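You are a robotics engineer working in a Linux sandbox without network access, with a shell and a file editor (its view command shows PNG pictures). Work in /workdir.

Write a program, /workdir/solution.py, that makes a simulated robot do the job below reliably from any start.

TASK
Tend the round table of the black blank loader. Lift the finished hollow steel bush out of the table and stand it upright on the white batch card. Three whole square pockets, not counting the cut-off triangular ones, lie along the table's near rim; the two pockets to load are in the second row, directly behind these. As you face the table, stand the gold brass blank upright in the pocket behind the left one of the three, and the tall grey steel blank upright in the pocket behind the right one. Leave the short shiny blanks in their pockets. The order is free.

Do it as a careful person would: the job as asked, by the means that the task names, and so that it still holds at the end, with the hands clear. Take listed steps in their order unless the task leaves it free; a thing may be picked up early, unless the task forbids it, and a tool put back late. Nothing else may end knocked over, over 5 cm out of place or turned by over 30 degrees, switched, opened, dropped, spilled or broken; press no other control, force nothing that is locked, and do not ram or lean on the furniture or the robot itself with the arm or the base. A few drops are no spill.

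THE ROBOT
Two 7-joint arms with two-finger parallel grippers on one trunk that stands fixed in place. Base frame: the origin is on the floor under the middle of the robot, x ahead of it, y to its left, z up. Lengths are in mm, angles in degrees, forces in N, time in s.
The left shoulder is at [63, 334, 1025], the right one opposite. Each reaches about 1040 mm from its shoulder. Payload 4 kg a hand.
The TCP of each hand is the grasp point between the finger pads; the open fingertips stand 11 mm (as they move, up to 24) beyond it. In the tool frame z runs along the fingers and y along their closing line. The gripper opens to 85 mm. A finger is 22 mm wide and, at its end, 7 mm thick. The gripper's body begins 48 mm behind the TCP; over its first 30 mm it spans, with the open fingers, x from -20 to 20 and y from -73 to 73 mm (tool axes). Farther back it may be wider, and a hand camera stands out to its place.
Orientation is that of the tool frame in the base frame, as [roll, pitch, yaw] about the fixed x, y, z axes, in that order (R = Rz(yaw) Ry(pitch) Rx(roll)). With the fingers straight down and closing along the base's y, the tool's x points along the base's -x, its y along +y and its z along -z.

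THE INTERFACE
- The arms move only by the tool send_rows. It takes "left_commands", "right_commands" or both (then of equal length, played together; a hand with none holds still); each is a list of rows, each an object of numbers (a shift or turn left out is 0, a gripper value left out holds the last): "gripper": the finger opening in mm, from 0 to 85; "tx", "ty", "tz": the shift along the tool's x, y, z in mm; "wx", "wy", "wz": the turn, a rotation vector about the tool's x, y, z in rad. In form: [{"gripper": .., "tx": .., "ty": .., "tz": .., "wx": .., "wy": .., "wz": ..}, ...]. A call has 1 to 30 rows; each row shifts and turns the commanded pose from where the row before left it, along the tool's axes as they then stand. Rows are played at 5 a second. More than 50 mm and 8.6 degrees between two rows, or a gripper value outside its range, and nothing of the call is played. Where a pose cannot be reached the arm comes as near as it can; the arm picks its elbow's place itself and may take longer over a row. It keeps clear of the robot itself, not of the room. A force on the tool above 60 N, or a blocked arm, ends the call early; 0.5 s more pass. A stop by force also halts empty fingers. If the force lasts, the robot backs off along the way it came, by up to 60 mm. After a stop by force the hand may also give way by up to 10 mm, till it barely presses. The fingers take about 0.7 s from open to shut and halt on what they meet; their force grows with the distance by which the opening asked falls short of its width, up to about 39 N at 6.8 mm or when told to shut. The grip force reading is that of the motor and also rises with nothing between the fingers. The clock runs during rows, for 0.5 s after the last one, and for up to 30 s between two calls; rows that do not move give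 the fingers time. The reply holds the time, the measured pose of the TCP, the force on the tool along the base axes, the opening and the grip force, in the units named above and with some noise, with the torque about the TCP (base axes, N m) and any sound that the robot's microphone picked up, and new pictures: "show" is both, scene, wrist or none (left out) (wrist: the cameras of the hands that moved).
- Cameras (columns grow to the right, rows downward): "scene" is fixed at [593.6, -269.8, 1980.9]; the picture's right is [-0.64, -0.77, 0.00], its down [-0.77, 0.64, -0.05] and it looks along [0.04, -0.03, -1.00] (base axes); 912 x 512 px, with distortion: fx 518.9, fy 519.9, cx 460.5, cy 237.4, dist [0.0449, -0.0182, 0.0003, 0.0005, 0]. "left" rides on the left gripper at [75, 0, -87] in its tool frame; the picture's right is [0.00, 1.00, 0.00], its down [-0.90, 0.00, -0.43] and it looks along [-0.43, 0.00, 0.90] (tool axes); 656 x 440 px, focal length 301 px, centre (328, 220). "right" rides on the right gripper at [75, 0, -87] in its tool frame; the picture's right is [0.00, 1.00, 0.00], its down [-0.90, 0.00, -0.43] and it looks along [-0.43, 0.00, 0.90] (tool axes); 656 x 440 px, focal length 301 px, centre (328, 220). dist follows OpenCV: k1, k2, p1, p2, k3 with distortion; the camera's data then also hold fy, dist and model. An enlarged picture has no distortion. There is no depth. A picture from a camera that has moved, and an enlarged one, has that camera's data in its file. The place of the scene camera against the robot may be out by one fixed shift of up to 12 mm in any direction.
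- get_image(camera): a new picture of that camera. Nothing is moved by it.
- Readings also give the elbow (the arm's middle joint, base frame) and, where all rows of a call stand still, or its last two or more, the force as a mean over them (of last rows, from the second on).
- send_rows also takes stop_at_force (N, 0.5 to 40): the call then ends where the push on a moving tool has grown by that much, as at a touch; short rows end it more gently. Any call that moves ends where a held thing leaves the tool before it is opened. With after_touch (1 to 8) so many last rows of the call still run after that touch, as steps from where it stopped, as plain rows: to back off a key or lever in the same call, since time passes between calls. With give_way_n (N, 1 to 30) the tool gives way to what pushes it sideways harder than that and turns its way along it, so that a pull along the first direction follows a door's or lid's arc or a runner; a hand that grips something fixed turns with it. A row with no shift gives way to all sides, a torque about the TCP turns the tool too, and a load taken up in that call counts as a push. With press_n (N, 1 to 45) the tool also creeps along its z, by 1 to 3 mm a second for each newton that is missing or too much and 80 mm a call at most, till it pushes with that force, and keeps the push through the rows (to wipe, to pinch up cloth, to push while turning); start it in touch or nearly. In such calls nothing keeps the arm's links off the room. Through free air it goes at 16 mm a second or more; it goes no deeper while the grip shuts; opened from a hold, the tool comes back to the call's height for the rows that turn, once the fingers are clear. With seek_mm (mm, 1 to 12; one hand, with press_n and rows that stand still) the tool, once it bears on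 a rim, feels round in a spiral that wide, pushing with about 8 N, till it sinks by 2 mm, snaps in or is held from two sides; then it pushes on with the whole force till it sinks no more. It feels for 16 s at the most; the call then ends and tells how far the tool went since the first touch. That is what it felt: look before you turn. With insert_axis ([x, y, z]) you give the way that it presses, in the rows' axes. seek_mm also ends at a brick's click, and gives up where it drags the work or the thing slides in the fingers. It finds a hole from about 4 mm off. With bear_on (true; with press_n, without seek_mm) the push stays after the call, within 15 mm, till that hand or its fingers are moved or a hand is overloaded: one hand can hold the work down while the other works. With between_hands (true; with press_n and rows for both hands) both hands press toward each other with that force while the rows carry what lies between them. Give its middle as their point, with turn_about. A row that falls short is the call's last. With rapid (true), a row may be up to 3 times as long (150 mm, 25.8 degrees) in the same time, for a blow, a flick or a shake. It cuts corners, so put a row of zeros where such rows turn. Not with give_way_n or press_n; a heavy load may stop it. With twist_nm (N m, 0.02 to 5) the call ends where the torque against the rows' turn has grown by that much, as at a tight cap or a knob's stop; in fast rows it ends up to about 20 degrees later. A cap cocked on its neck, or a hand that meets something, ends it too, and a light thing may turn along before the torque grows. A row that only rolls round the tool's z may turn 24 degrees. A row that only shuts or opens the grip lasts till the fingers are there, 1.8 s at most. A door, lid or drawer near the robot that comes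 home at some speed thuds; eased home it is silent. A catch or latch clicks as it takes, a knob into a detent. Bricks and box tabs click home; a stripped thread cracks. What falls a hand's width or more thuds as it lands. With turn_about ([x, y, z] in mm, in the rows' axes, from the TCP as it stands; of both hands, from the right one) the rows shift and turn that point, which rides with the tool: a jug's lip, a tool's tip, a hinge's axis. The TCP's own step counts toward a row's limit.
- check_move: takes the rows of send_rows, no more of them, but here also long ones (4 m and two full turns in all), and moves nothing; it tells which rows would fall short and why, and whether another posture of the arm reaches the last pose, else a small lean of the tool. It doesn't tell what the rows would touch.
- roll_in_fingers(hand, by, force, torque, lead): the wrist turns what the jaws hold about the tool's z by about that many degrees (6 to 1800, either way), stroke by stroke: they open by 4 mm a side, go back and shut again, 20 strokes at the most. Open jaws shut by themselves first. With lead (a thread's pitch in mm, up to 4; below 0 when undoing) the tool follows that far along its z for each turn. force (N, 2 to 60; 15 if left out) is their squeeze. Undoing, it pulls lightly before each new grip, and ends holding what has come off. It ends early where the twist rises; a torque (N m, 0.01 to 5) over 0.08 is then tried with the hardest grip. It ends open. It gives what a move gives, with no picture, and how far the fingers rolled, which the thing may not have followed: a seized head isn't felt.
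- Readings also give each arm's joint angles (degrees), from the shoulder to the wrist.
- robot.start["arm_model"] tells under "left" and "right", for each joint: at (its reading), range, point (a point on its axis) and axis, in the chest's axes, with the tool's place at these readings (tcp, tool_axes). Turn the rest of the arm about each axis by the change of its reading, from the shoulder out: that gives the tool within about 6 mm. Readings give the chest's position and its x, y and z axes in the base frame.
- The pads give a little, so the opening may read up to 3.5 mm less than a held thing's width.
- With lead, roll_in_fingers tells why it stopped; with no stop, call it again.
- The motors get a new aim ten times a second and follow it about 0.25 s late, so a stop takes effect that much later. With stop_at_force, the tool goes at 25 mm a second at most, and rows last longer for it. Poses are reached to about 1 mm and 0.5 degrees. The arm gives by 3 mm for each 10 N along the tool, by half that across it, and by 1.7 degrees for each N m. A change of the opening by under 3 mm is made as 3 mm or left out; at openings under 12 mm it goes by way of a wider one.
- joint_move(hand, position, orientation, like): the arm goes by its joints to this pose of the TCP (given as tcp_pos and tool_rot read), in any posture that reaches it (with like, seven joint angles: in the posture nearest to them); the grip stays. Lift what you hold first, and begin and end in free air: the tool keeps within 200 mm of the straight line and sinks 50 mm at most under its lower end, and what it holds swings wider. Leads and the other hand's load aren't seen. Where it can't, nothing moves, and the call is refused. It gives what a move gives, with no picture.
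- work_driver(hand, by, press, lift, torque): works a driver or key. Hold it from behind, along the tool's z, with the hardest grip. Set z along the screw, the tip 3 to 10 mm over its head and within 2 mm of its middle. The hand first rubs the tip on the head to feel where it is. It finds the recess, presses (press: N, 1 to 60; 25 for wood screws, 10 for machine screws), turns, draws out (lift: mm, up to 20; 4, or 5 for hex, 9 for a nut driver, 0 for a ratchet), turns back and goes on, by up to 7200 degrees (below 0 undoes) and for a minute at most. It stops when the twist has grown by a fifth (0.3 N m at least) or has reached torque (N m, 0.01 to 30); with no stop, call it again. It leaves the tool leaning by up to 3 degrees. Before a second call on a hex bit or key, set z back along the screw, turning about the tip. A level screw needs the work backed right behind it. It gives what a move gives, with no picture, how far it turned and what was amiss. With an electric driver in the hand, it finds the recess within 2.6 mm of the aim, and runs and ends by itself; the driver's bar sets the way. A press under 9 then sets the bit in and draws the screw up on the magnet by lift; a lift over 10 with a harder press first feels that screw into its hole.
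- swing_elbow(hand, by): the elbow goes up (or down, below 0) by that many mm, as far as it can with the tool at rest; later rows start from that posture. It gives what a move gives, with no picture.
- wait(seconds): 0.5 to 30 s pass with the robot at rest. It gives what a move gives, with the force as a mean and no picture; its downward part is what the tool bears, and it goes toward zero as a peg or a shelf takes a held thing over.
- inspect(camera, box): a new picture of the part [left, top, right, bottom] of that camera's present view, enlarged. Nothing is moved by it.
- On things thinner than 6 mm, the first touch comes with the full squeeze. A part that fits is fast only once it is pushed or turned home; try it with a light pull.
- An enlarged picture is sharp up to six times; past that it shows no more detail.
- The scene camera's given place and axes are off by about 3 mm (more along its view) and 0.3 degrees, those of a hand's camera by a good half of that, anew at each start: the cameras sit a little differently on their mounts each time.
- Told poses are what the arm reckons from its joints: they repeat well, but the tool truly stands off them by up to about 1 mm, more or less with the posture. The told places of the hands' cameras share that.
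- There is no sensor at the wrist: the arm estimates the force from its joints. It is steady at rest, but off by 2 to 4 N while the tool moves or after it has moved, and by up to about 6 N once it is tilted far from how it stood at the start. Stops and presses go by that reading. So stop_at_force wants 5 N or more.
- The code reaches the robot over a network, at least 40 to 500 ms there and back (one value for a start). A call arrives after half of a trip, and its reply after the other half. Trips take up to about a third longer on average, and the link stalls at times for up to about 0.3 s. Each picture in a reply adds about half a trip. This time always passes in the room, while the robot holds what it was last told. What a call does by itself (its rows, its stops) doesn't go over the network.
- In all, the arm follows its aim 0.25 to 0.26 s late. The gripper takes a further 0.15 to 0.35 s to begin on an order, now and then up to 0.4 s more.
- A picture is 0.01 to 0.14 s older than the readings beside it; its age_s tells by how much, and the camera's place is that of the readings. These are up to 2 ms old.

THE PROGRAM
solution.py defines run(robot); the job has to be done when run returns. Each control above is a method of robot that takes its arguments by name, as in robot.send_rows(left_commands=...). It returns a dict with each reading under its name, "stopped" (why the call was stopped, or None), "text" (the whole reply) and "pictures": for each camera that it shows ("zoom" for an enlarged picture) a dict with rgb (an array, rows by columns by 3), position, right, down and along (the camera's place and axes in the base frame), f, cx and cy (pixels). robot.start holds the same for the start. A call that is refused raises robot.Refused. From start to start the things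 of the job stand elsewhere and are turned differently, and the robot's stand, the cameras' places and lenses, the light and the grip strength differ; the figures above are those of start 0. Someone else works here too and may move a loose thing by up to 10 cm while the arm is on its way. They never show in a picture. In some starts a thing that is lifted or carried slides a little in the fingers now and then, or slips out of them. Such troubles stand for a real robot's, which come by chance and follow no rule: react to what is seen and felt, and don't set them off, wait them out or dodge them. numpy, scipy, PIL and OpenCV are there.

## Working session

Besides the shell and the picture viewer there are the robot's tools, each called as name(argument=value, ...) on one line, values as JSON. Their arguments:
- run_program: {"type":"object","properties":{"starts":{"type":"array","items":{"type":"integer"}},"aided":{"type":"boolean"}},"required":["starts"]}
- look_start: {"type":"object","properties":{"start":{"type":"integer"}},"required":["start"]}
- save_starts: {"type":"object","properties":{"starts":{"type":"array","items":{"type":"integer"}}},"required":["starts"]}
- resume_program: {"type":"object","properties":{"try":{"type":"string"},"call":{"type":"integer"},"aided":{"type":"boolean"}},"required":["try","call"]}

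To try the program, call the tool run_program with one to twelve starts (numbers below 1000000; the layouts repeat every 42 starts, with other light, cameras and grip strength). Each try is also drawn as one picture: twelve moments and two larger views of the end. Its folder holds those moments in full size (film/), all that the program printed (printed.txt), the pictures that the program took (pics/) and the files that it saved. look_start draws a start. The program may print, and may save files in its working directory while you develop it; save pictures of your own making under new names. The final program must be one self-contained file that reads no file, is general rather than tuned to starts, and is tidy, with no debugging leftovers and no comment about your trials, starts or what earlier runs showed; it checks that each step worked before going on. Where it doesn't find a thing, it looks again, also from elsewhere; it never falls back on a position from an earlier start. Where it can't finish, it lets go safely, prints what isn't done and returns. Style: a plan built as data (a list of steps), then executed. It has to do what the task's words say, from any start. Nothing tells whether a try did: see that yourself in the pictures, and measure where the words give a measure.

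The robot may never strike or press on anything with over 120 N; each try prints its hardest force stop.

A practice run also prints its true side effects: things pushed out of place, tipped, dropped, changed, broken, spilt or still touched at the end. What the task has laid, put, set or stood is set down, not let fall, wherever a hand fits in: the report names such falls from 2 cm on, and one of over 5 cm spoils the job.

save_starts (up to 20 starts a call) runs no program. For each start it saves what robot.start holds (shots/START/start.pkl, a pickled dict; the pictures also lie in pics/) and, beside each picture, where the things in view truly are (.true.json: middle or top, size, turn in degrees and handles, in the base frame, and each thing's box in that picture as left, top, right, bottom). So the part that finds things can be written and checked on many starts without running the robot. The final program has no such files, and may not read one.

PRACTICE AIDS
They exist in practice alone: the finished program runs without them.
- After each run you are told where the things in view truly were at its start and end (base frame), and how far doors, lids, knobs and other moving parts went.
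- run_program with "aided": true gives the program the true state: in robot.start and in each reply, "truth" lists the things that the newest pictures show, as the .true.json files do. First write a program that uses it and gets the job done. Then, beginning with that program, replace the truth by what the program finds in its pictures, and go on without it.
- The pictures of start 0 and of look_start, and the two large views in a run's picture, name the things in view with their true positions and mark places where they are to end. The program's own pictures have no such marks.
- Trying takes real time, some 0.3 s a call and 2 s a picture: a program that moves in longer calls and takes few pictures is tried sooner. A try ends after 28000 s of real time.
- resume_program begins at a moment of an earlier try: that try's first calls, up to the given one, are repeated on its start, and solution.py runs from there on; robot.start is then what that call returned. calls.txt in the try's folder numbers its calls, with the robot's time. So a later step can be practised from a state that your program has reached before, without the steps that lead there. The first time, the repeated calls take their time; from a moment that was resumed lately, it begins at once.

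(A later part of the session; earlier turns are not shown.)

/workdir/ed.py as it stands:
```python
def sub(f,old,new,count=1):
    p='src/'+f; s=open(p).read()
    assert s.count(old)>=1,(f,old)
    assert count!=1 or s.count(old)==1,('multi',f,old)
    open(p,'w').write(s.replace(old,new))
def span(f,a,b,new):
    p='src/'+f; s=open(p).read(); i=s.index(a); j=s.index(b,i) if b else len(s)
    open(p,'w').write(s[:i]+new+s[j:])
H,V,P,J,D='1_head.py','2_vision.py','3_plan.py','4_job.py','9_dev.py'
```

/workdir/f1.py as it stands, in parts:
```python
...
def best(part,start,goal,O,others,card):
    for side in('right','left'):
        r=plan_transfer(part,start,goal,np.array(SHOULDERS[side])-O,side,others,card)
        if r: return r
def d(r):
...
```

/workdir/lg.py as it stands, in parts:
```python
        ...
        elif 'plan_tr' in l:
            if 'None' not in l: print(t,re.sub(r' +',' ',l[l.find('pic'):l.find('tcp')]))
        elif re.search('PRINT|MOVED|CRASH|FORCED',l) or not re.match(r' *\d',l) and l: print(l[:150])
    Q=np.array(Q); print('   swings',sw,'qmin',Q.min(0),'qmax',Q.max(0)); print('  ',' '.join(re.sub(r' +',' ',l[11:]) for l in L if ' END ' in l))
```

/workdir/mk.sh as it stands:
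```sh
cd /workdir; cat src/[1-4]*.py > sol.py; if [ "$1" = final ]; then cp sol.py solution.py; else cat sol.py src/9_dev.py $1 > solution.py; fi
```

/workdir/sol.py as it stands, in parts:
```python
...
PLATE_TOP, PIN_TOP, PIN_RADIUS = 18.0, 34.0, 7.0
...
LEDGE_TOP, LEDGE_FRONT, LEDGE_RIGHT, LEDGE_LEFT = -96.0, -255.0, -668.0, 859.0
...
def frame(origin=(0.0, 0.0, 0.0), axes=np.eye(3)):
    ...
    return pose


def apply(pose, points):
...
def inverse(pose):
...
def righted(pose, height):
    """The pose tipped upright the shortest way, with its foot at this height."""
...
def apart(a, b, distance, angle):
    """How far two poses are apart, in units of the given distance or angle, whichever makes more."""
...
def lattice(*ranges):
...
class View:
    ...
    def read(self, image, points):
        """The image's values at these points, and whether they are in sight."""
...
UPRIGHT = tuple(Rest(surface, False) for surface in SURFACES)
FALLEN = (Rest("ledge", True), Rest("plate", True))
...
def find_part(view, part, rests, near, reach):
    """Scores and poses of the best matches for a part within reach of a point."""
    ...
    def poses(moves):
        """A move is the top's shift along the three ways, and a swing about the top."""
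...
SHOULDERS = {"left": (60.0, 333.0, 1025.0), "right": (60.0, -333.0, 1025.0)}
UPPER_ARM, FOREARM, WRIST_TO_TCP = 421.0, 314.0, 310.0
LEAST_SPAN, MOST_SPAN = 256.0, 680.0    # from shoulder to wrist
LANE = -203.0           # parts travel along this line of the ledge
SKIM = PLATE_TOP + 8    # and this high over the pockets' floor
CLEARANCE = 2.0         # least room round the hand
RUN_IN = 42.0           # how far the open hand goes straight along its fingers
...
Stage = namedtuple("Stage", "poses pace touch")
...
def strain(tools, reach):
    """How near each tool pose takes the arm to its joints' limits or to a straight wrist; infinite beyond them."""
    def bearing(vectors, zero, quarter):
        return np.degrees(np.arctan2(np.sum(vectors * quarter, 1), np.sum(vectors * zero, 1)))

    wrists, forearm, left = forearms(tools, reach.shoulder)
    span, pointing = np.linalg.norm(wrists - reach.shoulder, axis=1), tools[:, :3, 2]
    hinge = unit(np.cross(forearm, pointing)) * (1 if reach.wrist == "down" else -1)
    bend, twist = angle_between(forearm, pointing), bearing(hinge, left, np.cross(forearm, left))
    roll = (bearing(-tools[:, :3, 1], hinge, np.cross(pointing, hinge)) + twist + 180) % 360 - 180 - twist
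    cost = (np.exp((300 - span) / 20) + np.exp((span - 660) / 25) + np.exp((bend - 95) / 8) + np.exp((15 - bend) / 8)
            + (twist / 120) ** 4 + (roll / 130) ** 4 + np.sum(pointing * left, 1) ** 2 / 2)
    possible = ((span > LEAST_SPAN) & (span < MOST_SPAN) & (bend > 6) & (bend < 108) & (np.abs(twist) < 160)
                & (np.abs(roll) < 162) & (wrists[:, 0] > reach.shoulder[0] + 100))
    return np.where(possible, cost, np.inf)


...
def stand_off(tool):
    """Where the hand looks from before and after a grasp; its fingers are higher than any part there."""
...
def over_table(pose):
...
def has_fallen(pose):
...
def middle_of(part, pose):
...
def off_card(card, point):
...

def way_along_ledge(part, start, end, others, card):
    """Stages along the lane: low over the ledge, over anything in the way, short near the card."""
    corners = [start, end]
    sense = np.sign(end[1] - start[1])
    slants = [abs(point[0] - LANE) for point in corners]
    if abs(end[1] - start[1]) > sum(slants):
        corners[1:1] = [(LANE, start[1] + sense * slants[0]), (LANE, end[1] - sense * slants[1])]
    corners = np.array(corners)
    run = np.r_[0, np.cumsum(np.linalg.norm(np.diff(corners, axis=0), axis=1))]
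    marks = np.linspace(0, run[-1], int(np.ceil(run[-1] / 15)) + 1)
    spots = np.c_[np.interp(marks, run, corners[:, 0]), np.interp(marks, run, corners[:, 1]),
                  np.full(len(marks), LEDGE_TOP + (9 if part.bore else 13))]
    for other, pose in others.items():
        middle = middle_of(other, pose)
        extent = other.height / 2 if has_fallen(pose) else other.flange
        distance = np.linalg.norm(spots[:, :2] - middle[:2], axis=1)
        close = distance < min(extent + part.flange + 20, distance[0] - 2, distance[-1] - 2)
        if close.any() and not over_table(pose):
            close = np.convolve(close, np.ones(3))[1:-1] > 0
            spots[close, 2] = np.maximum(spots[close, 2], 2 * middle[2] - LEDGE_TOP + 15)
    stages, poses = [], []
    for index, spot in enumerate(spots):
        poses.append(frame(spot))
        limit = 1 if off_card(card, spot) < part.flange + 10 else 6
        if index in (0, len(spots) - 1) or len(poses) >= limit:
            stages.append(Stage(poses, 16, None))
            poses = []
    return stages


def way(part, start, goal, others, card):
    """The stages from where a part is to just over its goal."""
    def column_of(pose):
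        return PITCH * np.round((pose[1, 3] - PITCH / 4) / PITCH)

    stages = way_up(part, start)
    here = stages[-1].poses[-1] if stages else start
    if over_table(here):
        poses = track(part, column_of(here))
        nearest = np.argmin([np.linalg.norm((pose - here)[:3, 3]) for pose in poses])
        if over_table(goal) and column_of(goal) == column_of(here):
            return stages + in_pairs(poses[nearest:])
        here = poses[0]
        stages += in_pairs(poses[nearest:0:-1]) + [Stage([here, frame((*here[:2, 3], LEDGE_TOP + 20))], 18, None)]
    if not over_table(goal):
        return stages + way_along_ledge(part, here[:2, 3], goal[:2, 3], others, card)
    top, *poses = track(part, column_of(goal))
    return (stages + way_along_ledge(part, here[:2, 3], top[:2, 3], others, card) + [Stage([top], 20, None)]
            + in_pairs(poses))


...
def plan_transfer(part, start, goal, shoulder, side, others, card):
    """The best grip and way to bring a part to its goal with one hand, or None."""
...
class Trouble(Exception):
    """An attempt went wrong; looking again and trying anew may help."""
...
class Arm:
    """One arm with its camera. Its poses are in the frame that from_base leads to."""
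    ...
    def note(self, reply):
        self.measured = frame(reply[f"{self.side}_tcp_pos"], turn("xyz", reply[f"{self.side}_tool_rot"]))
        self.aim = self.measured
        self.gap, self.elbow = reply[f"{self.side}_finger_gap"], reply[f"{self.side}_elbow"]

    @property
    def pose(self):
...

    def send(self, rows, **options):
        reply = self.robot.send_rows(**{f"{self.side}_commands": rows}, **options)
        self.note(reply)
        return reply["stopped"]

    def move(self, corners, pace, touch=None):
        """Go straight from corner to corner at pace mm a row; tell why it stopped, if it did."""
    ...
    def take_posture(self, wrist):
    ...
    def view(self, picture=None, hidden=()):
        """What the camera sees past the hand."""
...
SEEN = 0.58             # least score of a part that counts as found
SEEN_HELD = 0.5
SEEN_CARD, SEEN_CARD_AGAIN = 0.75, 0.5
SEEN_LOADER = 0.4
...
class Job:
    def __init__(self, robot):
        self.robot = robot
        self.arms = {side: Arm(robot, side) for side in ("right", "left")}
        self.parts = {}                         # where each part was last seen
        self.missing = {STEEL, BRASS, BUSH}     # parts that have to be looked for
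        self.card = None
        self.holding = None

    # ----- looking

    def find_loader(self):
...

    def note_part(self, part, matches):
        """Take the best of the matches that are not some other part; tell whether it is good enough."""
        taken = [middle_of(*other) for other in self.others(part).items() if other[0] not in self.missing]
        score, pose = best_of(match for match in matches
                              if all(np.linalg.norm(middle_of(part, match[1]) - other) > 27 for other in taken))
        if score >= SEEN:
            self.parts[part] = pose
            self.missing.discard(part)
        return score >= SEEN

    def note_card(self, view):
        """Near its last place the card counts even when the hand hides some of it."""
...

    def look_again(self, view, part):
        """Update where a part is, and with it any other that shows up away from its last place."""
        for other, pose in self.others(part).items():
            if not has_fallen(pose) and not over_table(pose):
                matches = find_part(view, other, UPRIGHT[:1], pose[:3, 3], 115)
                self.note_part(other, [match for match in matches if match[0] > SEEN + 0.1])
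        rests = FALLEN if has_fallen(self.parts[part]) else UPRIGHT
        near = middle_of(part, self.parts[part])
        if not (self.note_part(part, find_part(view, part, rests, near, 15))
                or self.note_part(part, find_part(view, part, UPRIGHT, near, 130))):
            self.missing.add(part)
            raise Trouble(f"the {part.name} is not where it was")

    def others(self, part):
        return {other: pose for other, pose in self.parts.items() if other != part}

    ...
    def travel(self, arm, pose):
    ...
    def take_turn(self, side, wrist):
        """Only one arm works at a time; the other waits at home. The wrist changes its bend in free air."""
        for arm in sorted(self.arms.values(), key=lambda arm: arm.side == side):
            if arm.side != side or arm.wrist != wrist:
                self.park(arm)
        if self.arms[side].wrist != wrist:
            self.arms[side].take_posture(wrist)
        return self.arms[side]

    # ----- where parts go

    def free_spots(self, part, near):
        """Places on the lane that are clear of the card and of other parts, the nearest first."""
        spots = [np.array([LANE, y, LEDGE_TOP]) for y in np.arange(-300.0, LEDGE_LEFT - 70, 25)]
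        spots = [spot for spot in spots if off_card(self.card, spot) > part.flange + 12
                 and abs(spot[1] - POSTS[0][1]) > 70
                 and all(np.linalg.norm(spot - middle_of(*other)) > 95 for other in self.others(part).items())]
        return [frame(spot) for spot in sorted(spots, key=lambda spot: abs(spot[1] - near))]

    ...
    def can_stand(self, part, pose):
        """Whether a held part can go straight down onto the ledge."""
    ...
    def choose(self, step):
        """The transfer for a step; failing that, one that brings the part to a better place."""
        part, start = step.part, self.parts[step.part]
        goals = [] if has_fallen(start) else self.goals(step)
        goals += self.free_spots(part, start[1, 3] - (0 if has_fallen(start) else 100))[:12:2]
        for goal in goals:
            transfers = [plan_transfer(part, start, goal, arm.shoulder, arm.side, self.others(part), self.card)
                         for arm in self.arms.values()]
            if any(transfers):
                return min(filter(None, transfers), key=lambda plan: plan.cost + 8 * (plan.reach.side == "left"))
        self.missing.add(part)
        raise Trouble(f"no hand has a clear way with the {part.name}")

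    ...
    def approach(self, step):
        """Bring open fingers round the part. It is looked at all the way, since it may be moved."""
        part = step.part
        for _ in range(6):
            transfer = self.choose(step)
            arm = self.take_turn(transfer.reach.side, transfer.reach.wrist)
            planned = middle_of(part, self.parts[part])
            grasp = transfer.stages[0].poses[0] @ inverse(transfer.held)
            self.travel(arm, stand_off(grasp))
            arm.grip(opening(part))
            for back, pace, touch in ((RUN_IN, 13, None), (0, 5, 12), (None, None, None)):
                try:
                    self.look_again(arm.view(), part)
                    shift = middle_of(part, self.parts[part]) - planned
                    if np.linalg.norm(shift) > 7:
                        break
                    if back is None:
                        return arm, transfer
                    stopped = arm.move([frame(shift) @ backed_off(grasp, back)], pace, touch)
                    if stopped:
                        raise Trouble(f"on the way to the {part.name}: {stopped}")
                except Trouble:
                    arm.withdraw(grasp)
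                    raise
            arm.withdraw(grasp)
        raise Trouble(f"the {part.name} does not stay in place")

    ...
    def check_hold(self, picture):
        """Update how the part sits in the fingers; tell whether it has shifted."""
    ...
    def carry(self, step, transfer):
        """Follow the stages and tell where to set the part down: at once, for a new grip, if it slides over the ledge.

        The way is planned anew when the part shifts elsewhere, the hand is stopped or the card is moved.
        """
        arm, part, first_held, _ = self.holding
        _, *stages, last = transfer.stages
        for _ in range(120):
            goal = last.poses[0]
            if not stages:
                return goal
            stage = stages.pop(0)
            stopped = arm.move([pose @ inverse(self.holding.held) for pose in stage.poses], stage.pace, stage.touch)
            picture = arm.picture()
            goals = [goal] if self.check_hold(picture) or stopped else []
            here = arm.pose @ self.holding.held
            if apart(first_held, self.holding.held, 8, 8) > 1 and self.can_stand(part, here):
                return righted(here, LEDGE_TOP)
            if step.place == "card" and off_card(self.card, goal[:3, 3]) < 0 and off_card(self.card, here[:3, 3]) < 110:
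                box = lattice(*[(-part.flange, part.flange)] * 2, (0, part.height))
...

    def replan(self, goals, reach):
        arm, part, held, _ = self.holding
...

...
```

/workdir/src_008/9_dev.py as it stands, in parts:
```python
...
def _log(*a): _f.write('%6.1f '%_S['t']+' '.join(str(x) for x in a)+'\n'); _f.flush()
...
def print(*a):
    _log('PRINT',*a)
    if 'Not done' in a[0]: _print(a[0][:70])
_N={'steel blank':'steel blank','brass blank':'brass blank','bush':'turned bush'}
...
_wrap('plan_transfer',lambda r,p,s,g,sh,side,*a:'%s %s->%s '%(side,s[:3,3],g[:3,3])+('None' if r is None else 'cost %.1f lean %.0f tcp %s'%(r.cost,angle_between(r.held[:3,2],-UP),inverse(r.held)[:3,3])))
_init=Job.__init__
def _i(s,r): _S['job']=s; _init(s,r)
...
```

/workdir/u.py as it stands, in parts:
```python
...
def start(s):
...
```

View /workdir/v/a.png

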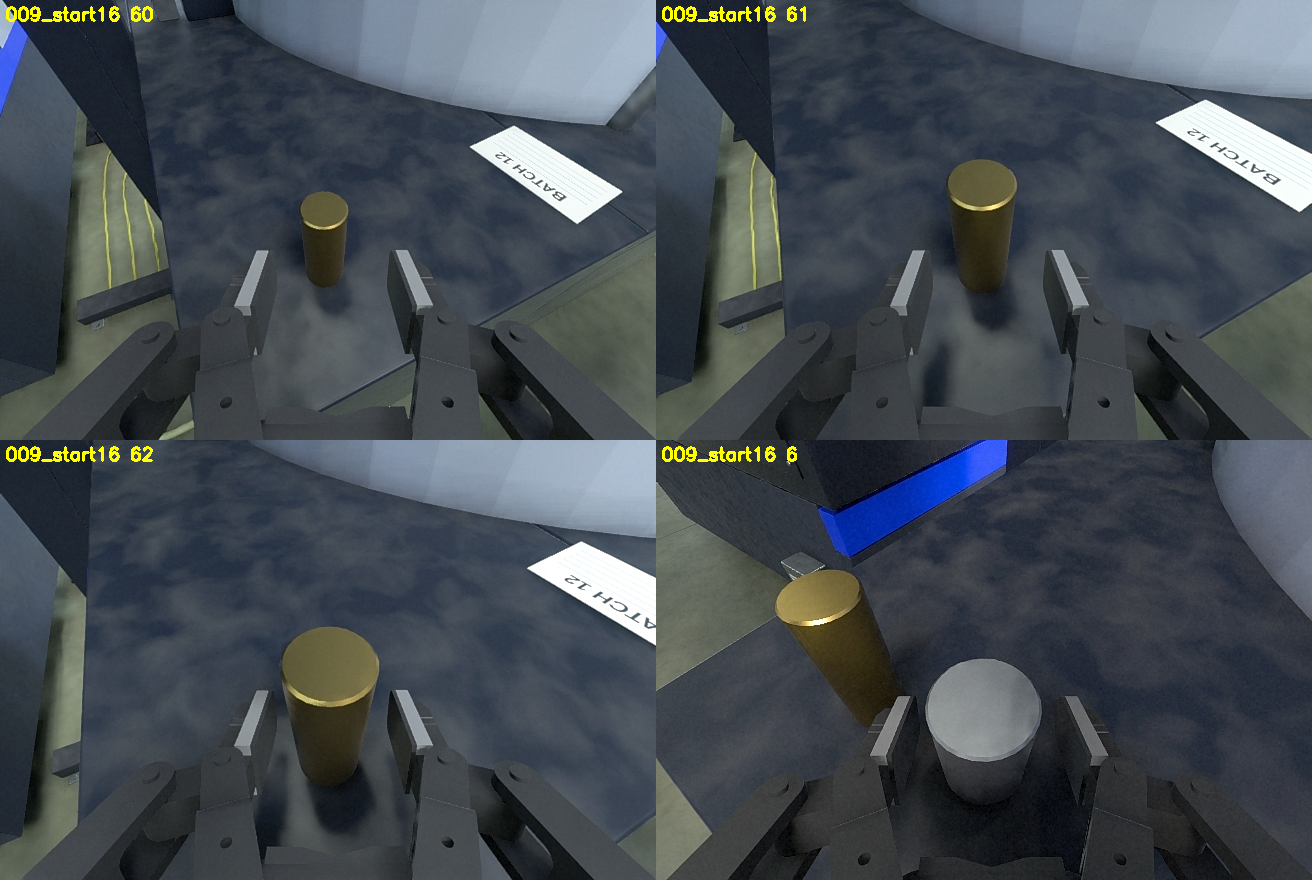

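```bash
cd /workdir && python - <<'EOF'
import re,glob,numpy as np
for d in sorted(glob.glob('runs/00[5-9]_*')):
    R=[]
    for l in open(d+'/log.txt'):
        m=re.search(r'#(\d+) (\w) (\w+) (\d+) (\[.*?\]) (az \S+ ln \S+) g (\S+) F (\[.*?\]) q \[(.*?)\] el \[(.*?)\]',l)
        if m:
            el=np.array(m.group(10).split(),float); q=np.array(m.group(9).split(),float)
            inw=el[1]*(1 if m.group(2)=='r' else -1)
            if inw>215 and el[2]<215: R.append((inw-el[2],m.group(1),m.group(2),m.group(5),m.group(6),q,el))
    if R: print(d,len(R),*max(R,key=lambda r:r[0])[1:])
EOF
grep " #" runs/009_start16/log.txt | awk '$1>345 && $1<402' | sed 's/HELDERR.*//' | cut -c1-150 | tail -14; grep -n "fell short\|short" runs/009_start16/calls.txt | head -5; sed -n 27,32p runs/009_start16/calls.txt | cut -c1-400
```

```text
 360.2 #193 l send 6 [-210.6  349.9  -41. ] az -35 ln 63 g 29.5 F [-1.2  0.8 -5.3] q [ 15  45 -12 127   8 -53   8] el [288 -73 298] 
 363.5 #195 l send 6 [-210.5  261.4  -41. ] az -35 ln 63 g 29.5 F [-0.8  0.  -5.4] q [ 28  46 -12 119  -6 -48  11] el [ 273 -139  290] 
 366.8 #197 l send 6 [-211.5  173.1  -41.4] az -35 ln 63 g 29.5 F [-1.2 -0.1 -5.1] q [ 39  49 -10 108 -19 -42  16] el [ 251 -197  276] 
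 369.3 #199 l send 2 [-211.1  143.5  -41.3] az -35 ln 63 g 29.5 F [-0.9  1.4 -6.5] q [ 42  50  -8 104 -23 -40  18] el [ 243 -216  269] 
 372.1 #201 l send 4 [-210.1  143.4   34.3] az -35 ln 63 g 29.5 F [-1.1  0.2 -7.1] q [ 44  41  -5 102 -28 -29  22] el [ 201 -191  318] 
 376.9 #203 l send 10 [-142.4  143.5   34.5] az -33 ln 71 g 29.5 F [-2.6 -0.1 -5.9] q [ 40  48  -5  97 -20 -38  22] el [ 242 -202  281] 
 378.4 #204 l send 1 [-141.9  143.5   33. ] az -32 ln 76 g 29.5 F [-1.2 -0.3 -6.4] q [ 41  51  -5  98 -19 -46  23] el [ 249 -212  267] 
 382.0 #206 l send 8 [-95.6 132.2  44.7] az -32 ln 76 g 29.5 F [-1.5  0.2 -5.6] q [ 39  52  -4  89 -18 -38  24] el [ 262 -210  256] 
 384.9 #208 l send 4 [-80.2 115.6  48.2] az -32 ln 76 g 29.5 F [-1.8 -0.1 -5.4] q [ 40  54  -3  83 -20 -35  25] el [ 264 -218  247] 
 388.0 #210 l send 6 [-48.1  97.2  58.1] az -32 ln 76 g 29.5 F [-1.5  0.2 -6.7] q [ 40  57  -2  74 -22 -28  27] el [ 272 -227  231] 
 390.7 #212 l send 3 [-24.2  98.3  63.9] az -32 ln 75 g 29.5 F [-2.4 -0.5 -6.6] q [ 38  58  -2  69 -20 -24  26] el [ 283 -219  223] 
 395.2 #214 l send 12 [-16.9  96.9  38.9] az -32 ln 76 g 29.5 F [-2.3 -0.3 -2.5] q [ 38  61  -3  68 -18 -26  26] el [ 295 -224  203] 
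 398.6 #216 l send 1 [-17.8  97.4  37.4] az -32 ln 76 g 50.0 F [-1.8 -0.3 -1.1] q [ 38  61  -3  68 -18 -26  26] el [ 295 -224  203] 
 401.4 #217 l send 9 [-80.2 135.9  89.4] az -32 ln 76 g 50.0 F [-0.7 -0.1 -1.8] q [ 38  49  -4  86 -17 -32  24] el [ 253 -193  277]   
27 76.4 s send_rows
28 76.8 s get_image
29 78.4 s send_rows
30 78.8 s get_image
31 81.0 s send_rows
32 81.4 s get_imageTraceback (most recent call last):
  File "<stdin>", line 4, in <module>
FileNotFoundError: [Errno 2] No such file or directory: 'runs/005_start0/log.txt'
```

```bash
cd /workdir && python - <<'EOF'
import re,glob,numpy as np
for d in sorted(glob.glob('runs/00[7-9]_*/log.txt')):
    R=[]
    for l in open(d):
        m=re.search(r'#(\d+) (\w) (\w+) (\d+) (\[.*?\]) (az \S+ ln \S+) g (\S+) F (\[.*?\]) q \[(.*?)\] el \[(.*?)\]',l)
        if m:
            el=np.array(m.group(10).split(),float); q=np.array(m.group(9).split(),float)
            inw=el[1]*(1 if m.group(2)=='r' else -1)
            if inw>215 and el[2]<215: R.append((inw-el[2],m.group(1),m.group(2),m.group(5),m.group(6),q,el))
    if R: print(d,len(R),*max(R,key=lambda r:r[0])[1:])
EOF
grep -A14 "#201 " runs/009_start16/log.txt | cut -c1-200;  grep -A24 "#1[01][0-9] r send 9 .* 7[2-9][0-9]\.[0-9] " runs/008_start{11,16}/log.txt | grep "#" | cut -c1-220; ls runs/009_start16/film; head -c 1500 runs/009_start16/printed.txt
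```

```text
runs/007_start0/log.txt 44 175 r [-195.6  392.2  -62. ] az 15 ln 56 [ -87.  -93.  -84.  116. -130.   55.   50.] [-31. 422. -28.]
runs/007_start1/log.txt 6 126 r [-282.8  128.9   -7.7] az -35 ln 56 [-84. -64. -99. 128. -41.  14. -36.] [-54. 379. 180.]
runs/007_start11/log.txt 30 101 r [-193.1  734.4  -55.8] az 50 ln 63 [-122.  -71. -168.   51.   27.   -5.  -39.] [198. 348. 138.]
runs/007_start2/log.txt 2 142 r [-18.3  96.5  43.7] az -26 ln 69 [-121.  -62. -115.  102.  -36.   -7.  -34.] [178. 332. 193.]
runs/007_start4/log.txt 4 155 r [-186.2  758.2  -53.3] az 50 ln 56 [ 46.  67. -27.  59. 102.  20. -86.] [271. 278. 167.]
runs/007_start5/log.txt 23 57 r [-294.1  105.7   -7.7] az -35 ln 56 [-79. -75. -88. 125. -56.  29. -24.] [-92. 401. 102.]
runs/007_start6/log.txt 23 87 r [-64.9 114.2  51. ] az -22 ln 70 [-114.  -72.  -96.  116.   34.  -26. -109.] [156. 375. 121.]
runs/007_start8/log.txt 76 226 r [-243.   196.2   27.9] az -23 ln 28 [-116.  -95.  -41.  108.  -89.  112. -176.] [176. 384. -38.]
runs/008_start11/log.txt 13 106 r [-193.1  734.4  -56.7] az 40 ln 63 [ 77.  79.  56.  49. -77.  11.  20.] [104. 404.  72.]
runs/008_start12/log.txt 5 141 r [-195.6  788.3  -54.1] az 45 ln 63 [  52.   69.  -21.   58.  122.   26. -113.] [244. 311. 151.]
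runs/008_start16/log.txt 34 203 r [-178.   732.8  -32.4] az 40 ln 64 [ 73.  76.  48.  48. -63.   8.  15.] [126. 392.  99.]
runs/008_start18/log.txt 25 138 r [-206.9  721.3  -55.3] az 45 ln 63 [ 77.  74.  38.  52. -53.   2.  12.] [ 95. 396. 116.]
runs/008_start4/log.txt 4 240 r [-186.2  759.9  -54.9] az 40 ln 63 [ 68.  67.  15.  62. -67. -14.  44.] [150. 359. 166.]
runs/008_start6/log.txt 3 195 r [-203.6  760.7  -54.4] az 50 ln 63 [ 43.  62. -24.  80. -30. -29.  44.] [274. 253. 198.]
runs/008_start7/log.txt 3 144 r [-160.   719.3  -54.1] az 40 ln 63 [ 63.  63.  11.  70. -43. -17.  25.] [177. 335. 189.]
runs/009_start1/log.txt 2 126 r [-190.9  678.3  -53.3] az 45 ln 63 [ 44.  60. -20.  83. -31. -32.  38.] [264. 253. 212.]
runs/009_start16/log.txt 14 25 r [-163.4  674.7  -54.5] az 35 ln 63 [ 57.  67.   2.  60. -68. -19.  55.] [216. 325. 164.]
runs/009_start18/log.txt 3 24 r [-197.   610.7  -53. ] az 35 ln 63 [ 61.  61.  -3.  75. -58. -31.  44.] [184. 322. 203.]
runs/009_start4/log.txt 5 131 r [-186.9  761.5  -54.1] az 40 ln 63 [ 73.  68.  28.  62. -58.  -7.  25.] [117. 376. 155.]
runs/009_start6/log.txt 2 148 r [-204.9  761.6  -55. ] az 45 ln 63 [ 57.  60.  -2.  79. -33. -25.  26.] [200. 306. 213.]
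 372.1 #201 l send 4 [-210.1  143.4   34.3] az -35 ln 63 g 29.5 F [-1.1  0.2 -7.1] q [ 44  41  -5 102 -28 -29  22] el [ 201 -191  318] HELDERR [-3.8  0.2  0.4] tilt 0/0  
 372.1     find_held pic 84 0.96 d [-0.2  0.1 -1. ] ang 0.5 (0.4s)
 376.9 #203 l send 10 [-142.4  143.5   34.5] az -33 ln 71 g 29.5 F [-2.6 -0.1 -5.9] q [ 40  48  -5  97 -20 -38  22] el [ 242 -202  281] HELDERR [-3.6 -0.1 -0.6] tilt 10/10  
 378.4 #204 l send 1 [-141.9  143.5   33. ] az -32 ln 76 g 29.5 F [-1.2 -0.3 -6.4] q [ 41  51  -5  98 -19 -46  23] el [ 249 -212  267] HELDERR [-3.2  0.1 -0.7] tilt 15/15  
 378.4     find_held pic 85 0.95 d [-0.1  0.5 -1.3] ang 0.5 (0.4s)
 382.0 #206 l send 8 [-95.6 132.2  44.7] az -32 ln 76 g 29.5 F [-1.5  0.2 -5.6] q [ 39  52  -4  89 -18 -38  24] el [ 262 -210  256] HELDERR [-3.6 -0.  -0.3] tilt 15/15  
 382.0     find_held pic 86 0.96 d [-0.1  0.3 -0.7] ang 0.5 (0.4s)
 384.9 #208 l send 4 [-80.2 115.6  48.2] az -32 ln 76 g 29.5 F [-1.8 -0.1 -5.4] q [ 40  54  -3  83 -20 -35  25] el [ 264 -218  247] HELDERR [-4.   0.2  0.3] tilt 15/15  
 384.9     find_held pic 87 0.91 d [-0.4  0.6 -0.4] ang 0.5 (0.3s)
 388.0 #210 l send 6 [-48.1  97.2  58.1] az -32 ln 76 g 29.5 F [-1.5  0.2 -6.7] q [ 40  57  -2  74 -22 -28  27] el [ 272 -227  231] HELDERR [-3.2 -0.  -0.8] tilt 15/15  
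 388.0     find_held pic 88 0.88 d [-0.   0.6 -1.7] ang 0.7 (0.4s)
 390.7 #212 l send 3 [-24.2  98.3  63.9] az -32 ln 75 g 29.5 F [-2.4 -0.5 -6.6] q [ 38  58  -2  69 -20 -24  26] el [ 283 -219  223] HELDERR [-3.7 -0.7 -0.3] tilt 14/15  
 390.7     find_held pic 89 0.96 d [-0.3 -0.4 -0.9] ang 0.5 (0.4s)
 395.2 #214 l send 12 [-16.9  96.9  38.9] az -32 ln 76 g 29.5 F [-2.3 -0.3 -2.5] q [ 38  61  -3  68 -18 -26  26] el [ 295 -224  203] HELDERR [-3.4  0.  -0.6] tilt 15/15 STOP  the force on the tool cha
 395.2     find_held pic 90 0.88 d [ 0.1  0.3 -1. ] ang 0.7 (0.3s)
runs/008_start11/log.txt: 175.2 #106 r send 9 [-193.1  734.4  -56.7] az 40 ln 63 g 52.4 F [-0.6 -2.4  0.9] q [ 77  79  56  49 -77  11  20] el [104 404  72]   
runs/008_start11/log.txt- 177.7 #108 r send 1 [-192.7  734.2  -56.5] az 40 ln 63 g 29.6 F [-0.4 -2.6  1.2] q [ 77  79  56  49 -77  11  20] el [104 404  73]   
runs/008_start11/log.txt- 180.2 #110 r send 2 [-192.1  736.5  -42.4] az 40 ln 63 g 29.6 F [-0.2 -1.9 -4.3] q [ 77  79  58  48 -75  13  17] el [102 404  75] HELDERR [-0.3  0.7  2.1] tilt 0/0  
runs/008_start11/log.txt- 185.3 #111 r swin 0 [-193.1  735.3  -51.7] az 40 ln 62 g 29.6 F [ 1.6 -2.1 -3.9] q [ 68  73  27  47  37   7 -68] el [154 376 120] HELDERR [-0.8  0.   1.5] tilt 1/1  
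runs/008_start11/log.txt- 188.7 #113 r send 6 [-207.8  644.2  -33.3] az 40 ln 64 g 29.6 F [ 1.4 -3.1 -4.1] q [ 80  68  49  76  29 -17 -74] el [ 78 386 155] HELDERR [-0.1 -0.4  1.9] tilt 1/1  
runs/008_start11/log.txt- 190.6 #115 r send 1 [-207.4  644.5  -40.7] az 40 ln 63 g 29.6 F [ 1.3 -3.2 -3.7] q [ 79  68  48  75  30 -16 -74] el [ 82 386 153] HELDERR [-0.6 -0.4  2.4] tilt 0/0  
runs/008_start11/log.txt- 194.2 #116 r swin 0 [-207.1  644.9  -40.8] az 40 ln 63 g 29.6 F [ 2.5 -2.1 -6.6] q [ 67  61  22  75 -19 -14  -6] el [149 342 199] HELDERR [-0.5  0.3  1.5] tilt 0/0  
runs/008_start11/log.txt- 196.7 #118 r send 5 [-208.4  545.5  -40.3] az 40 ln 63 g 29.6 F [ 1.7 -1.9 -5.1] q [ 58  53  13  94 -10 -28  -5] el [185 287 250] HELDERR [0.1 0.4 2. ] tilt 0/0  
runs/008_start11/log.txt- 198.5 #120 r send 1 [-208.6  525.7  -41.7] az 40 ln 63 g 29.6 F [ 0.8 -3.7 -5.4] q [ 56  52  12  97  -8 -31  -6] el [191 276 256] HELDERR [0.1 0.1 2.4] tilt 0/0  
runs/008_start11/log.txt- 200.3 #122 r send 1 [-207.5  505.6  -41. ] az 40 ln 63 g 29.6 F [ 0.5 -4.7 -4.8] q [ 53  51  10 100  -4 -33  -6] el [200 263 263] HELDERR [0.2 0.1 1.7] tilt 0/0  
runs/008_start11/log.txt- 202.7 #124 r send 5 [-208.4  405.7  -41.2] az 40 ln 63 g 29.6 F [ 0.3 -1.7 -6.3] q [ 42  47   7 114   7 -44  -9] el [232 206 286] HELDERR [0.1 0.  1.9] tilt 0/0  
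runs/008_start11/log.txt- 205.2 #126 r send 5 [-208.6  306.9  -40.9] az 40 ln 63 g 29.6 F [ 2.  -3.  -5.5] q [ 31  45   8 124  20 -53 -11] el [257 152 298] HELDERR [-0.6  0.4  1.6] tilt 0/0  
runs/008_start11/log.txt- 208.3 #128 r send 5 [-208.3  208.8  -40.1] az 40 ln 63 g 29.6 F [ 1.1 -1.8 -5.6] q [ 18  44  11 129  35 -60 -12] el [280  86 302] HELDERR [ 0.2 -0.1  1.8] tilt 0/0  
00_0s.png
01_39s.png
02_70s.png
03_89s.png
04_114s.png
05_144s.png
06_184s.png
07_231s.png
08_293s.png
09_346s.png
10_433s.png
11_517s.png
```

View /workdir/runs/009_start16/film.png

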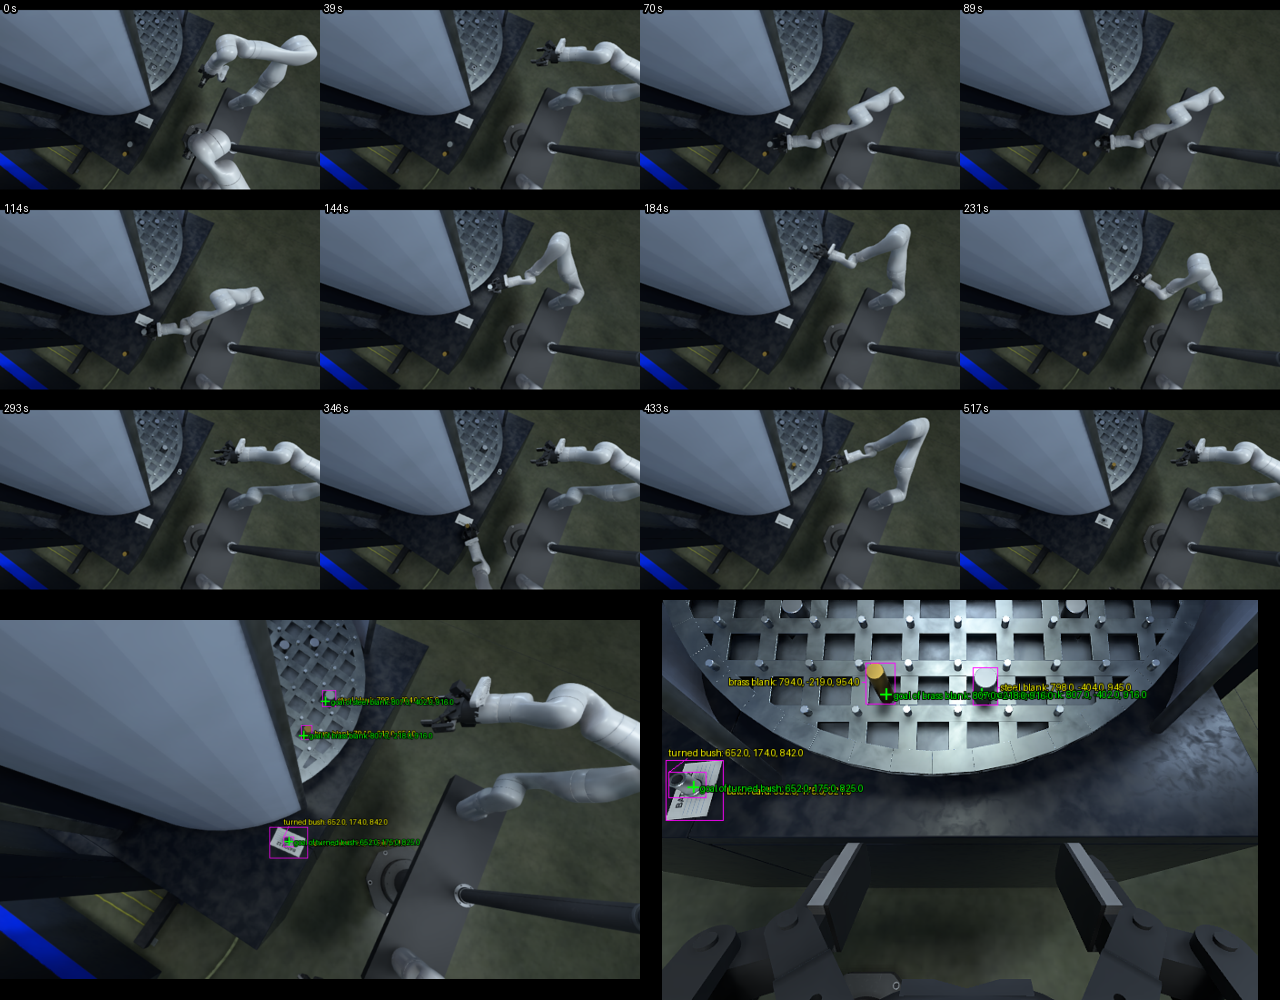

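```bash
cd /workdir && cat > e4.py <<'EOF'
from ed import *
sub(P,"LEAST_SPAN, MOST_SPAN = 256.0, 680.0","LEAST_SPAN, MOST_SPAN = 256.0, 650.0")
sub(P,"np.exp((span - 660) / 25)","np.exp((span - 620) / 25)")
sub(P,'''SKIM = PLATE_TOP + 8    # and this high over the pockets' floor
''','''HOVER = 10.0            # this high over it
SKIM = PLATE_TOP + 8    # and this high over the pockets' floor
''')
span(P,'def way_along_ledge','def way(part','''def way_along_ledge(part, start, end, others, card):
    """Stages along the lane: low over the ledge, and over anything in the way."""
    corners = [start, end]
    sense = np.sign(end[1] - start[1])
    slants = [abs(point[0] - LANE) for point in corners]
    if abs(end[1] - start[1]) > sum(slants):
        corners[1:1] = [(LANE, start[1] + sense * slants[0]), (LANE, end[1] - sense * slants[1])]
    corners = np.array(corners)
    run = np.r_[0, np.cumsum(np.linalg.norm(np.diff(corners, axis=0), axis=1))]
    marks = np.linspace(0, run[-1], int(np.ceil(run[-1] / 7.5)) + 1)
    spots = np.c_[np.interp(marks, run, corners[:, 0]), np.interp(marks, run, corners[:, 1]),
                  np.full(len(marks), LEDGE_TOP + HOVER)]
    for other, pose in others.items():
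        middle = middle_of(other, pose)
        extent = other.height / 2 if has_fallen(pose) else other.flange
        distance = np.linalg.norm(spots[:, :2] - middle[:2], axis=1)
        close = distance < min(extent + part.flange + 20, distance[0] - 2, distance[-1] - 2)
        if close.any() and not over_table(pose):
            close = np.convolve(close, np.ones(7))[3:-3] > 0
            spots[close, 2] = np.maximum(spots[close, 2], 2 * middle[2] - LEDGE_TOP + 15)
    # A part that slides down would drag the card along, so stages are short there and do not end over its edge.
    overlap = part.flange - np.array([off_card(card, spot) for spot in spots])
    length = np.cumsum(np.where(overlap > -4, 3, 1))
    stages, last = [Stage([frame(spots[0])], 16, None)], 0
    while last < len(spots) - 1:
        stops = np.flatnonzero(length <= length[last] + 12)[last + 1:]
        stop = max(stops, key=lambda index: (not -4 < overlap[index] < 12, index))
        stages.append(Stage([frame(spot) for spot in spots[stop:last:-2][::-1]], 18, None))
        last = stop
    return stages


''')
sub(J,'''        self.gap, self.elbow = reply[f"{self.side}_finger_gap"], reply[f"{self.side}_elbow"]
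''','''        self.gap, self.elbow = reply[f"{self.side}_finger_gap"], reply[f"{self.side}_elbow"]
        self.joints = reply[f"{self.side}_joint angles"]
''')
sub(J,'''    def send(self, rows''','''    def has_flipped(self):
        """Whether the shoulder or the wrist has gone through its straight position, toward its joints' limits."""
        return abs(self.joints[2]) > 100 or (self.joints[5] > 0) != (self.wrist == "down")

    def send(self, rows''')
sub(J,'''    # ----- where parts go
''','''    def reach_out(self, reach, pose):
        """Bring a hand to a pose; if the arm flips on the way, once more from home."""
        for _ in range(2):
            arm = self.take_turn(reach.side, reach.wrist)
            self.travel(arm, pose)
            if not arm.has_flipped():
                break
            arm.wrist = None
        return arm

    # ----- where parts go
''')
sub(J,'''            arm = self.take_turn(transfer.reach.side, transfer.reach.wrist)
            planned''','''            planned''')
sub(J,"            self.travel(arm, stand_off(grasp))\n","            arm = self.reach_out(transfer.reach, stand_off(grasp))\n")
sub(J,'plan.cost + 8 * (plan.reach.side == "left")','plan.cost + 3 * (plan.reach.side != self.working)')
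sub(J,'''        self.holding = None

    # ----- looking''','''        self.holding = None
        self.working = "right"                  # the arm that has the turn

    # ----- looking''')
sub(J,'''            self.arms[side].take_posture(wrist)
        return''','''            self.arms[side].take_posture(wrist)
        self.working = side
        return''')
sub(J,'''    def note_part(self, part, matches):''','''    def note_part(self, part, matches, least=SEEN):''')
sub(J,'''        if score >= SEEN:
            self.parts[part] = pose
            self.missing.discard(part)
        return score >= SEEN''','''        if score >= least:
            self.parts[part] = pose
            self.missing.discard(part)
        return score >= least''')
span(J,'    def look_again(','    def others(','''    def look_again(self, view, part, least=SEEN):
        """Update where a part is, and with it any other that shows up away from its last place."""
        for other, pose in self.others(part).items():
            if not has_fallen(pose) and not over_table(pose):
                self.note_part(other, find_part(view, other, UPRIGHT[:1], pose[:3, 3], 115), SEEN + 0.1)
        near = middle_of(part, self.parts[part])
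        in_place = find_part(view, part, FALLEN if has_fallen(self.parts[part]) else UPRIGHT, near, 15)
        if not (self.note_part(part, in_place) or self.note_part(part, find_part(view, part, UPRIGHT, near, 130))
                or self.note_part(part, in_place, least)):
            self.missing.add(part)
            raise Trouble(f"the {part.name} is not where it was")

''')
sub(J,"self.look_again(arm.view(), part)\n                    shift","self.look_again(arm.view(), part, SEEN if back == RUN_IN else SEEN_CLOSE)\n                    shift")
sub(J,"SEEN_HELD = 0.5\n","SEEN_CLOSE = 0.4        # the same from close by, where small errors of the camera weigh more\nSEEN_HELD = 0.5\n")
span(J,'        for _ in range(120):','    def replan','''        stops = 0
        for _ in range(120):
            goal = last.poses[0]
            if not stages:
                return goal
            stage = stages.pop(0)
            stopped = arm.move([pose @ inverse(self.holding.held) for pose in stage.poses], stage.pace, stage.touch)
            picture = arm.picture()
            goals = [goal] if self.check_hold(picture) or stopped else []
            here = arm.pose @ self.holding.held
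            if apart(first_held, self.holding.held, 7, 8) > 1 and self.can_stand(part, here):
                return righted(here, LEDGE_TOP)
            stops += bool(stopped)
            if stops > 6:
                break
            if step.place == "card" and off_card(self.card, goal[:3, 3]) < 0 and off_card(self.card, here[:3, 3]) < 110:
                box = lattice(*[(-part.flange, part.flange)] * 2, (0, part.height))
                self.note_card(arm.view(picture, [apply(here, box)]))
                if off_card(self.card, goal[:3, 3]) > -part.flange - 5:
                    goals = self.goals(step)
            if goals:
                _, *stages, last = self.replan(goals + self.free_spots(part, here[1, 3])[:4], transfer.reach).stages
        arm.wrist = None
        raise Trouble(f"the {part.name} did not get to its place")

''')
sub(D,"    if 'Not done' in a[0]","    if 'Not done' in a[0] or 'Giving' in a[0]")
sub(D,"_init=Job.__init__","""_mv=Arm.move
def _m(s,*a,**k):
    r=_mv(s,*a,**k)
    if r=='the arm fell short': _log('FORCED fell short')
    return r
Arm.move=_m
_hf=Arm.has_flipped
def _h(s):
    r=_hf(s)
    if r: _log('FORCED flipped',s.joints)
    return r
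Arm.has_flipped=_h
_ch=Job.choose
def _c(s,st):
    r=_ch(s,st); _log('CHOSE',st.part.name,r.reach.side,r.reach.wrist,r.stages[0].poses[0][:3,3],r.stages[-1].poses[0][:3,3],'%.1f'%r.cost); return r
Job.choose=_c
_init=Job.__init__""")
s=open('lg.py').read()
s=s.replace("""            if 'None' not in l: print(t,re.sub(r' +',' ',l[l.find('pic'):l.find('tcp')]))""","            pass").replace("PRINT|MOVED","CHOSE|PRINT|MOVED").replace("print(l[:150])","print(re.sub(r'(?<=\\S) +',' ',l[:150]))")
open('lg.py','w').write(s)
s=open('f1.py').read()
s=s.replace("""    for side in('right','left'):
        r=plan_transfer(part,start,goal,np.array(SHOULDERS[side])-O,side,others,card)
        if r: return r""","""    R=[plan_transfer(part,start,goal,np.array(SHOULDERS[side])-O,side,others,card) for side in('right','left')]
    return min(filter(None,R),key=lambda r:r.cost+3*(r.reach.side=='left'),default=None)""")
open('f1.py','w').write(s)
EOF
python e4.py && sh mk.sh && awk 'length>120' sol.py; python f1.py
```

```text
0 [ 757. -360.] 514 592 ru 12.4 l56 a 25   ru 14.4 l56 a 26   ru  8.6 l63 a 45   lu  8.4 l63 a-45  
1 [ 757. -360.] 557 682 ru 12.5 l56 a 25   ru 14.4 l56 a 26   ru  9.1 l63 a 45   lu  8.6 l63 a-45  
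2 [ 757. -360.] 506 627 ru 12.2 l56 a 25   ru 14.4 l56 a 26   ru  8.6 l63 a 45   lu  8.6 l63 a-45  
3 [ 807. -360.] 543 688 ru  8.9 l63 a 35   ru  9.9 l56 a 26   ru  8.9 l63 a 40   ru  7.4 l56 a 30  
4 [ 757. -360.] 671 766 ru 13.5 l63 a 40   ru 14.4 l56 a 26   ru 14.1 l63 a 45   ru 11.0 l56 a 35  
5 [ 757. -310.] 503 665 ru 11.8 l56 a 30   lu  8.0 l63 a-36   ru  8.6 l63 a 45   lu  7.4 l63 a-45  
6 [ 757. -410.] 696 766 ru 12.8 l63 a 50   ru 13.7 l56 a 26   ru 10.0 l63 a 50   ru 11.4 l56 a 30  
7 [ 757. -360.] 618 727 ru 13.2 l56 a 30   ru 14.4 l56 a 26   ru 11.6 l63 a 45   ru 11.0 l56 a 35  
8 [ 757. -360.] 613 689 ru 13.1 l56 a 30   ru 14.4 l56 a 26   ru  9.1 l63 a 45   ru 11.1 l56 a 35  
9 [ 757. -410.] 597 811 ru 12.4 l56 a 45   ru 13.7 l56 a 26   ru 12.1 l63 a 45   ru 10.9 l56 a 30  
10 [ 757. -410.] 525 640 ru 12.2 l56 a 45   ru 13.7 l56 a 26   ru  9.1 l63 a 50   ru 12.0 l56 a 30  
11 [ 807. -310.] 657 740 ru 12.5 l63 a 40   ru  9.6 l56 a 26   lu  9.9 l63 a-25   ru  7.7 l63 a 40  
12 [ 757. -360.] 635 790 ru 13.4 l63 a 35   ru 14.4 l56 a 26   lu 11.8 l63 a-30   ru 10.9 l56 a 35  
13 [ 757. -360.] 537 619 ru 12.5 l56 a 30   ru 14.4 l56 a 26   ru  8.7 l63 a 50   lu  8.5 l63 a-45  
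14 [ 807. -360.] 647 736 ru  9.6 l63 a 35   ru  9.9 l56 a 26   ru 10.3 l63 a 40   ru  7.5 l56 a 30  
15 [ 757. -410.] 609 706 ru 12.4 l56 a 40   ru 13.7 l56 a 26   ru  9.2 l63 a 50   ru 11.2 l56 a 30  
16 [ 807. -310.] 677 744 ru 17.0 l63 a 40   ru  9.6 l56 a 26   lu  9.8 l63 a-25   ru  7.5 l63 a 40  
17 [ 807. -310.] 631 714 ru 11.2 l63 a 35   ru  9.6 l56 a 26   lu  9.7 l63 a-25   ru  7.8 l63 a 40  
18 [ 757. -260.] 615 728 ru 12.8 l63 a 40   lu  6.5 l63 a-36   lu 10.2 l63 a-25   ru 11.1 l63 a-35  
19 [ 807. -360.] 532 644 ru  8.6 l56 a 30   ru  9.9 l56 a 26   ru  6.5 l63 a 40   ru  8.8 l56 a 30  
20 [ 757. -360.] 555 638 ru 12.6 l56 a 25   ru 14.4 l56 a 26   ru  8.9 l63 a 45   lu  8.2 l63 a-45  
21 [ 807. -360.] 565 697 ru  9.0 l56 a 30   ru  9.9 l56 a 26   ru  7.8 l63 a 40   ru  7.4 l56 a 30  
22 [ 757. -360.] 583 654 ru 13.1 l56 a 25   ru 14.4 l56 a 26   ru  9.0 l63 a 45   lu  8.5 l63 a-45  
23 [ 757. -410.] 512 682 ru 12.3 l56 a 45   ru 13.7 l56 a 26   ru  9.3 l63 a 50   ru 12.0 l56 a 30  
24 [ 757. -360.] 601 664 ru 14.2 l56 a 65   ru 14.4 l56 a 26   ru  8.8 l63 a 45   ru 11.0 l56 a 35  
25 [ 807. -360.] 527 626 ru  8.5 l56 a 30   ru  9.9 l56 a 26   ru  6.3 l63 a 40   ru  7.2 l56 a 30  
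26 [ 757. -360.] 502 686 ru 12.2 l56 a 25   ru 14.4 l56 a 26   ru  9.0 l63 a 45   lu  8.6 l63 a-45  
27 [ 807. -360.] 610 668 ru 10.6 l63 a 60   ru  9.9 l56 a 26   ru  7.1 l63 a 40   ru  7.8 l63 a 35  
28 [ 757. -310.] 608 671 ru 13.8 l63 a 60   lu  8.0 l63 a-36   ru  9.1 l63 a 45   ru 11.3 l56 a 40  
29 [ 757. -410.] 574 640 ru 13.1 l56 a 50   ru 13.7 l56 a 26   ru  9.2 l63 a 50   ru 12.4 l56 a 30  
```

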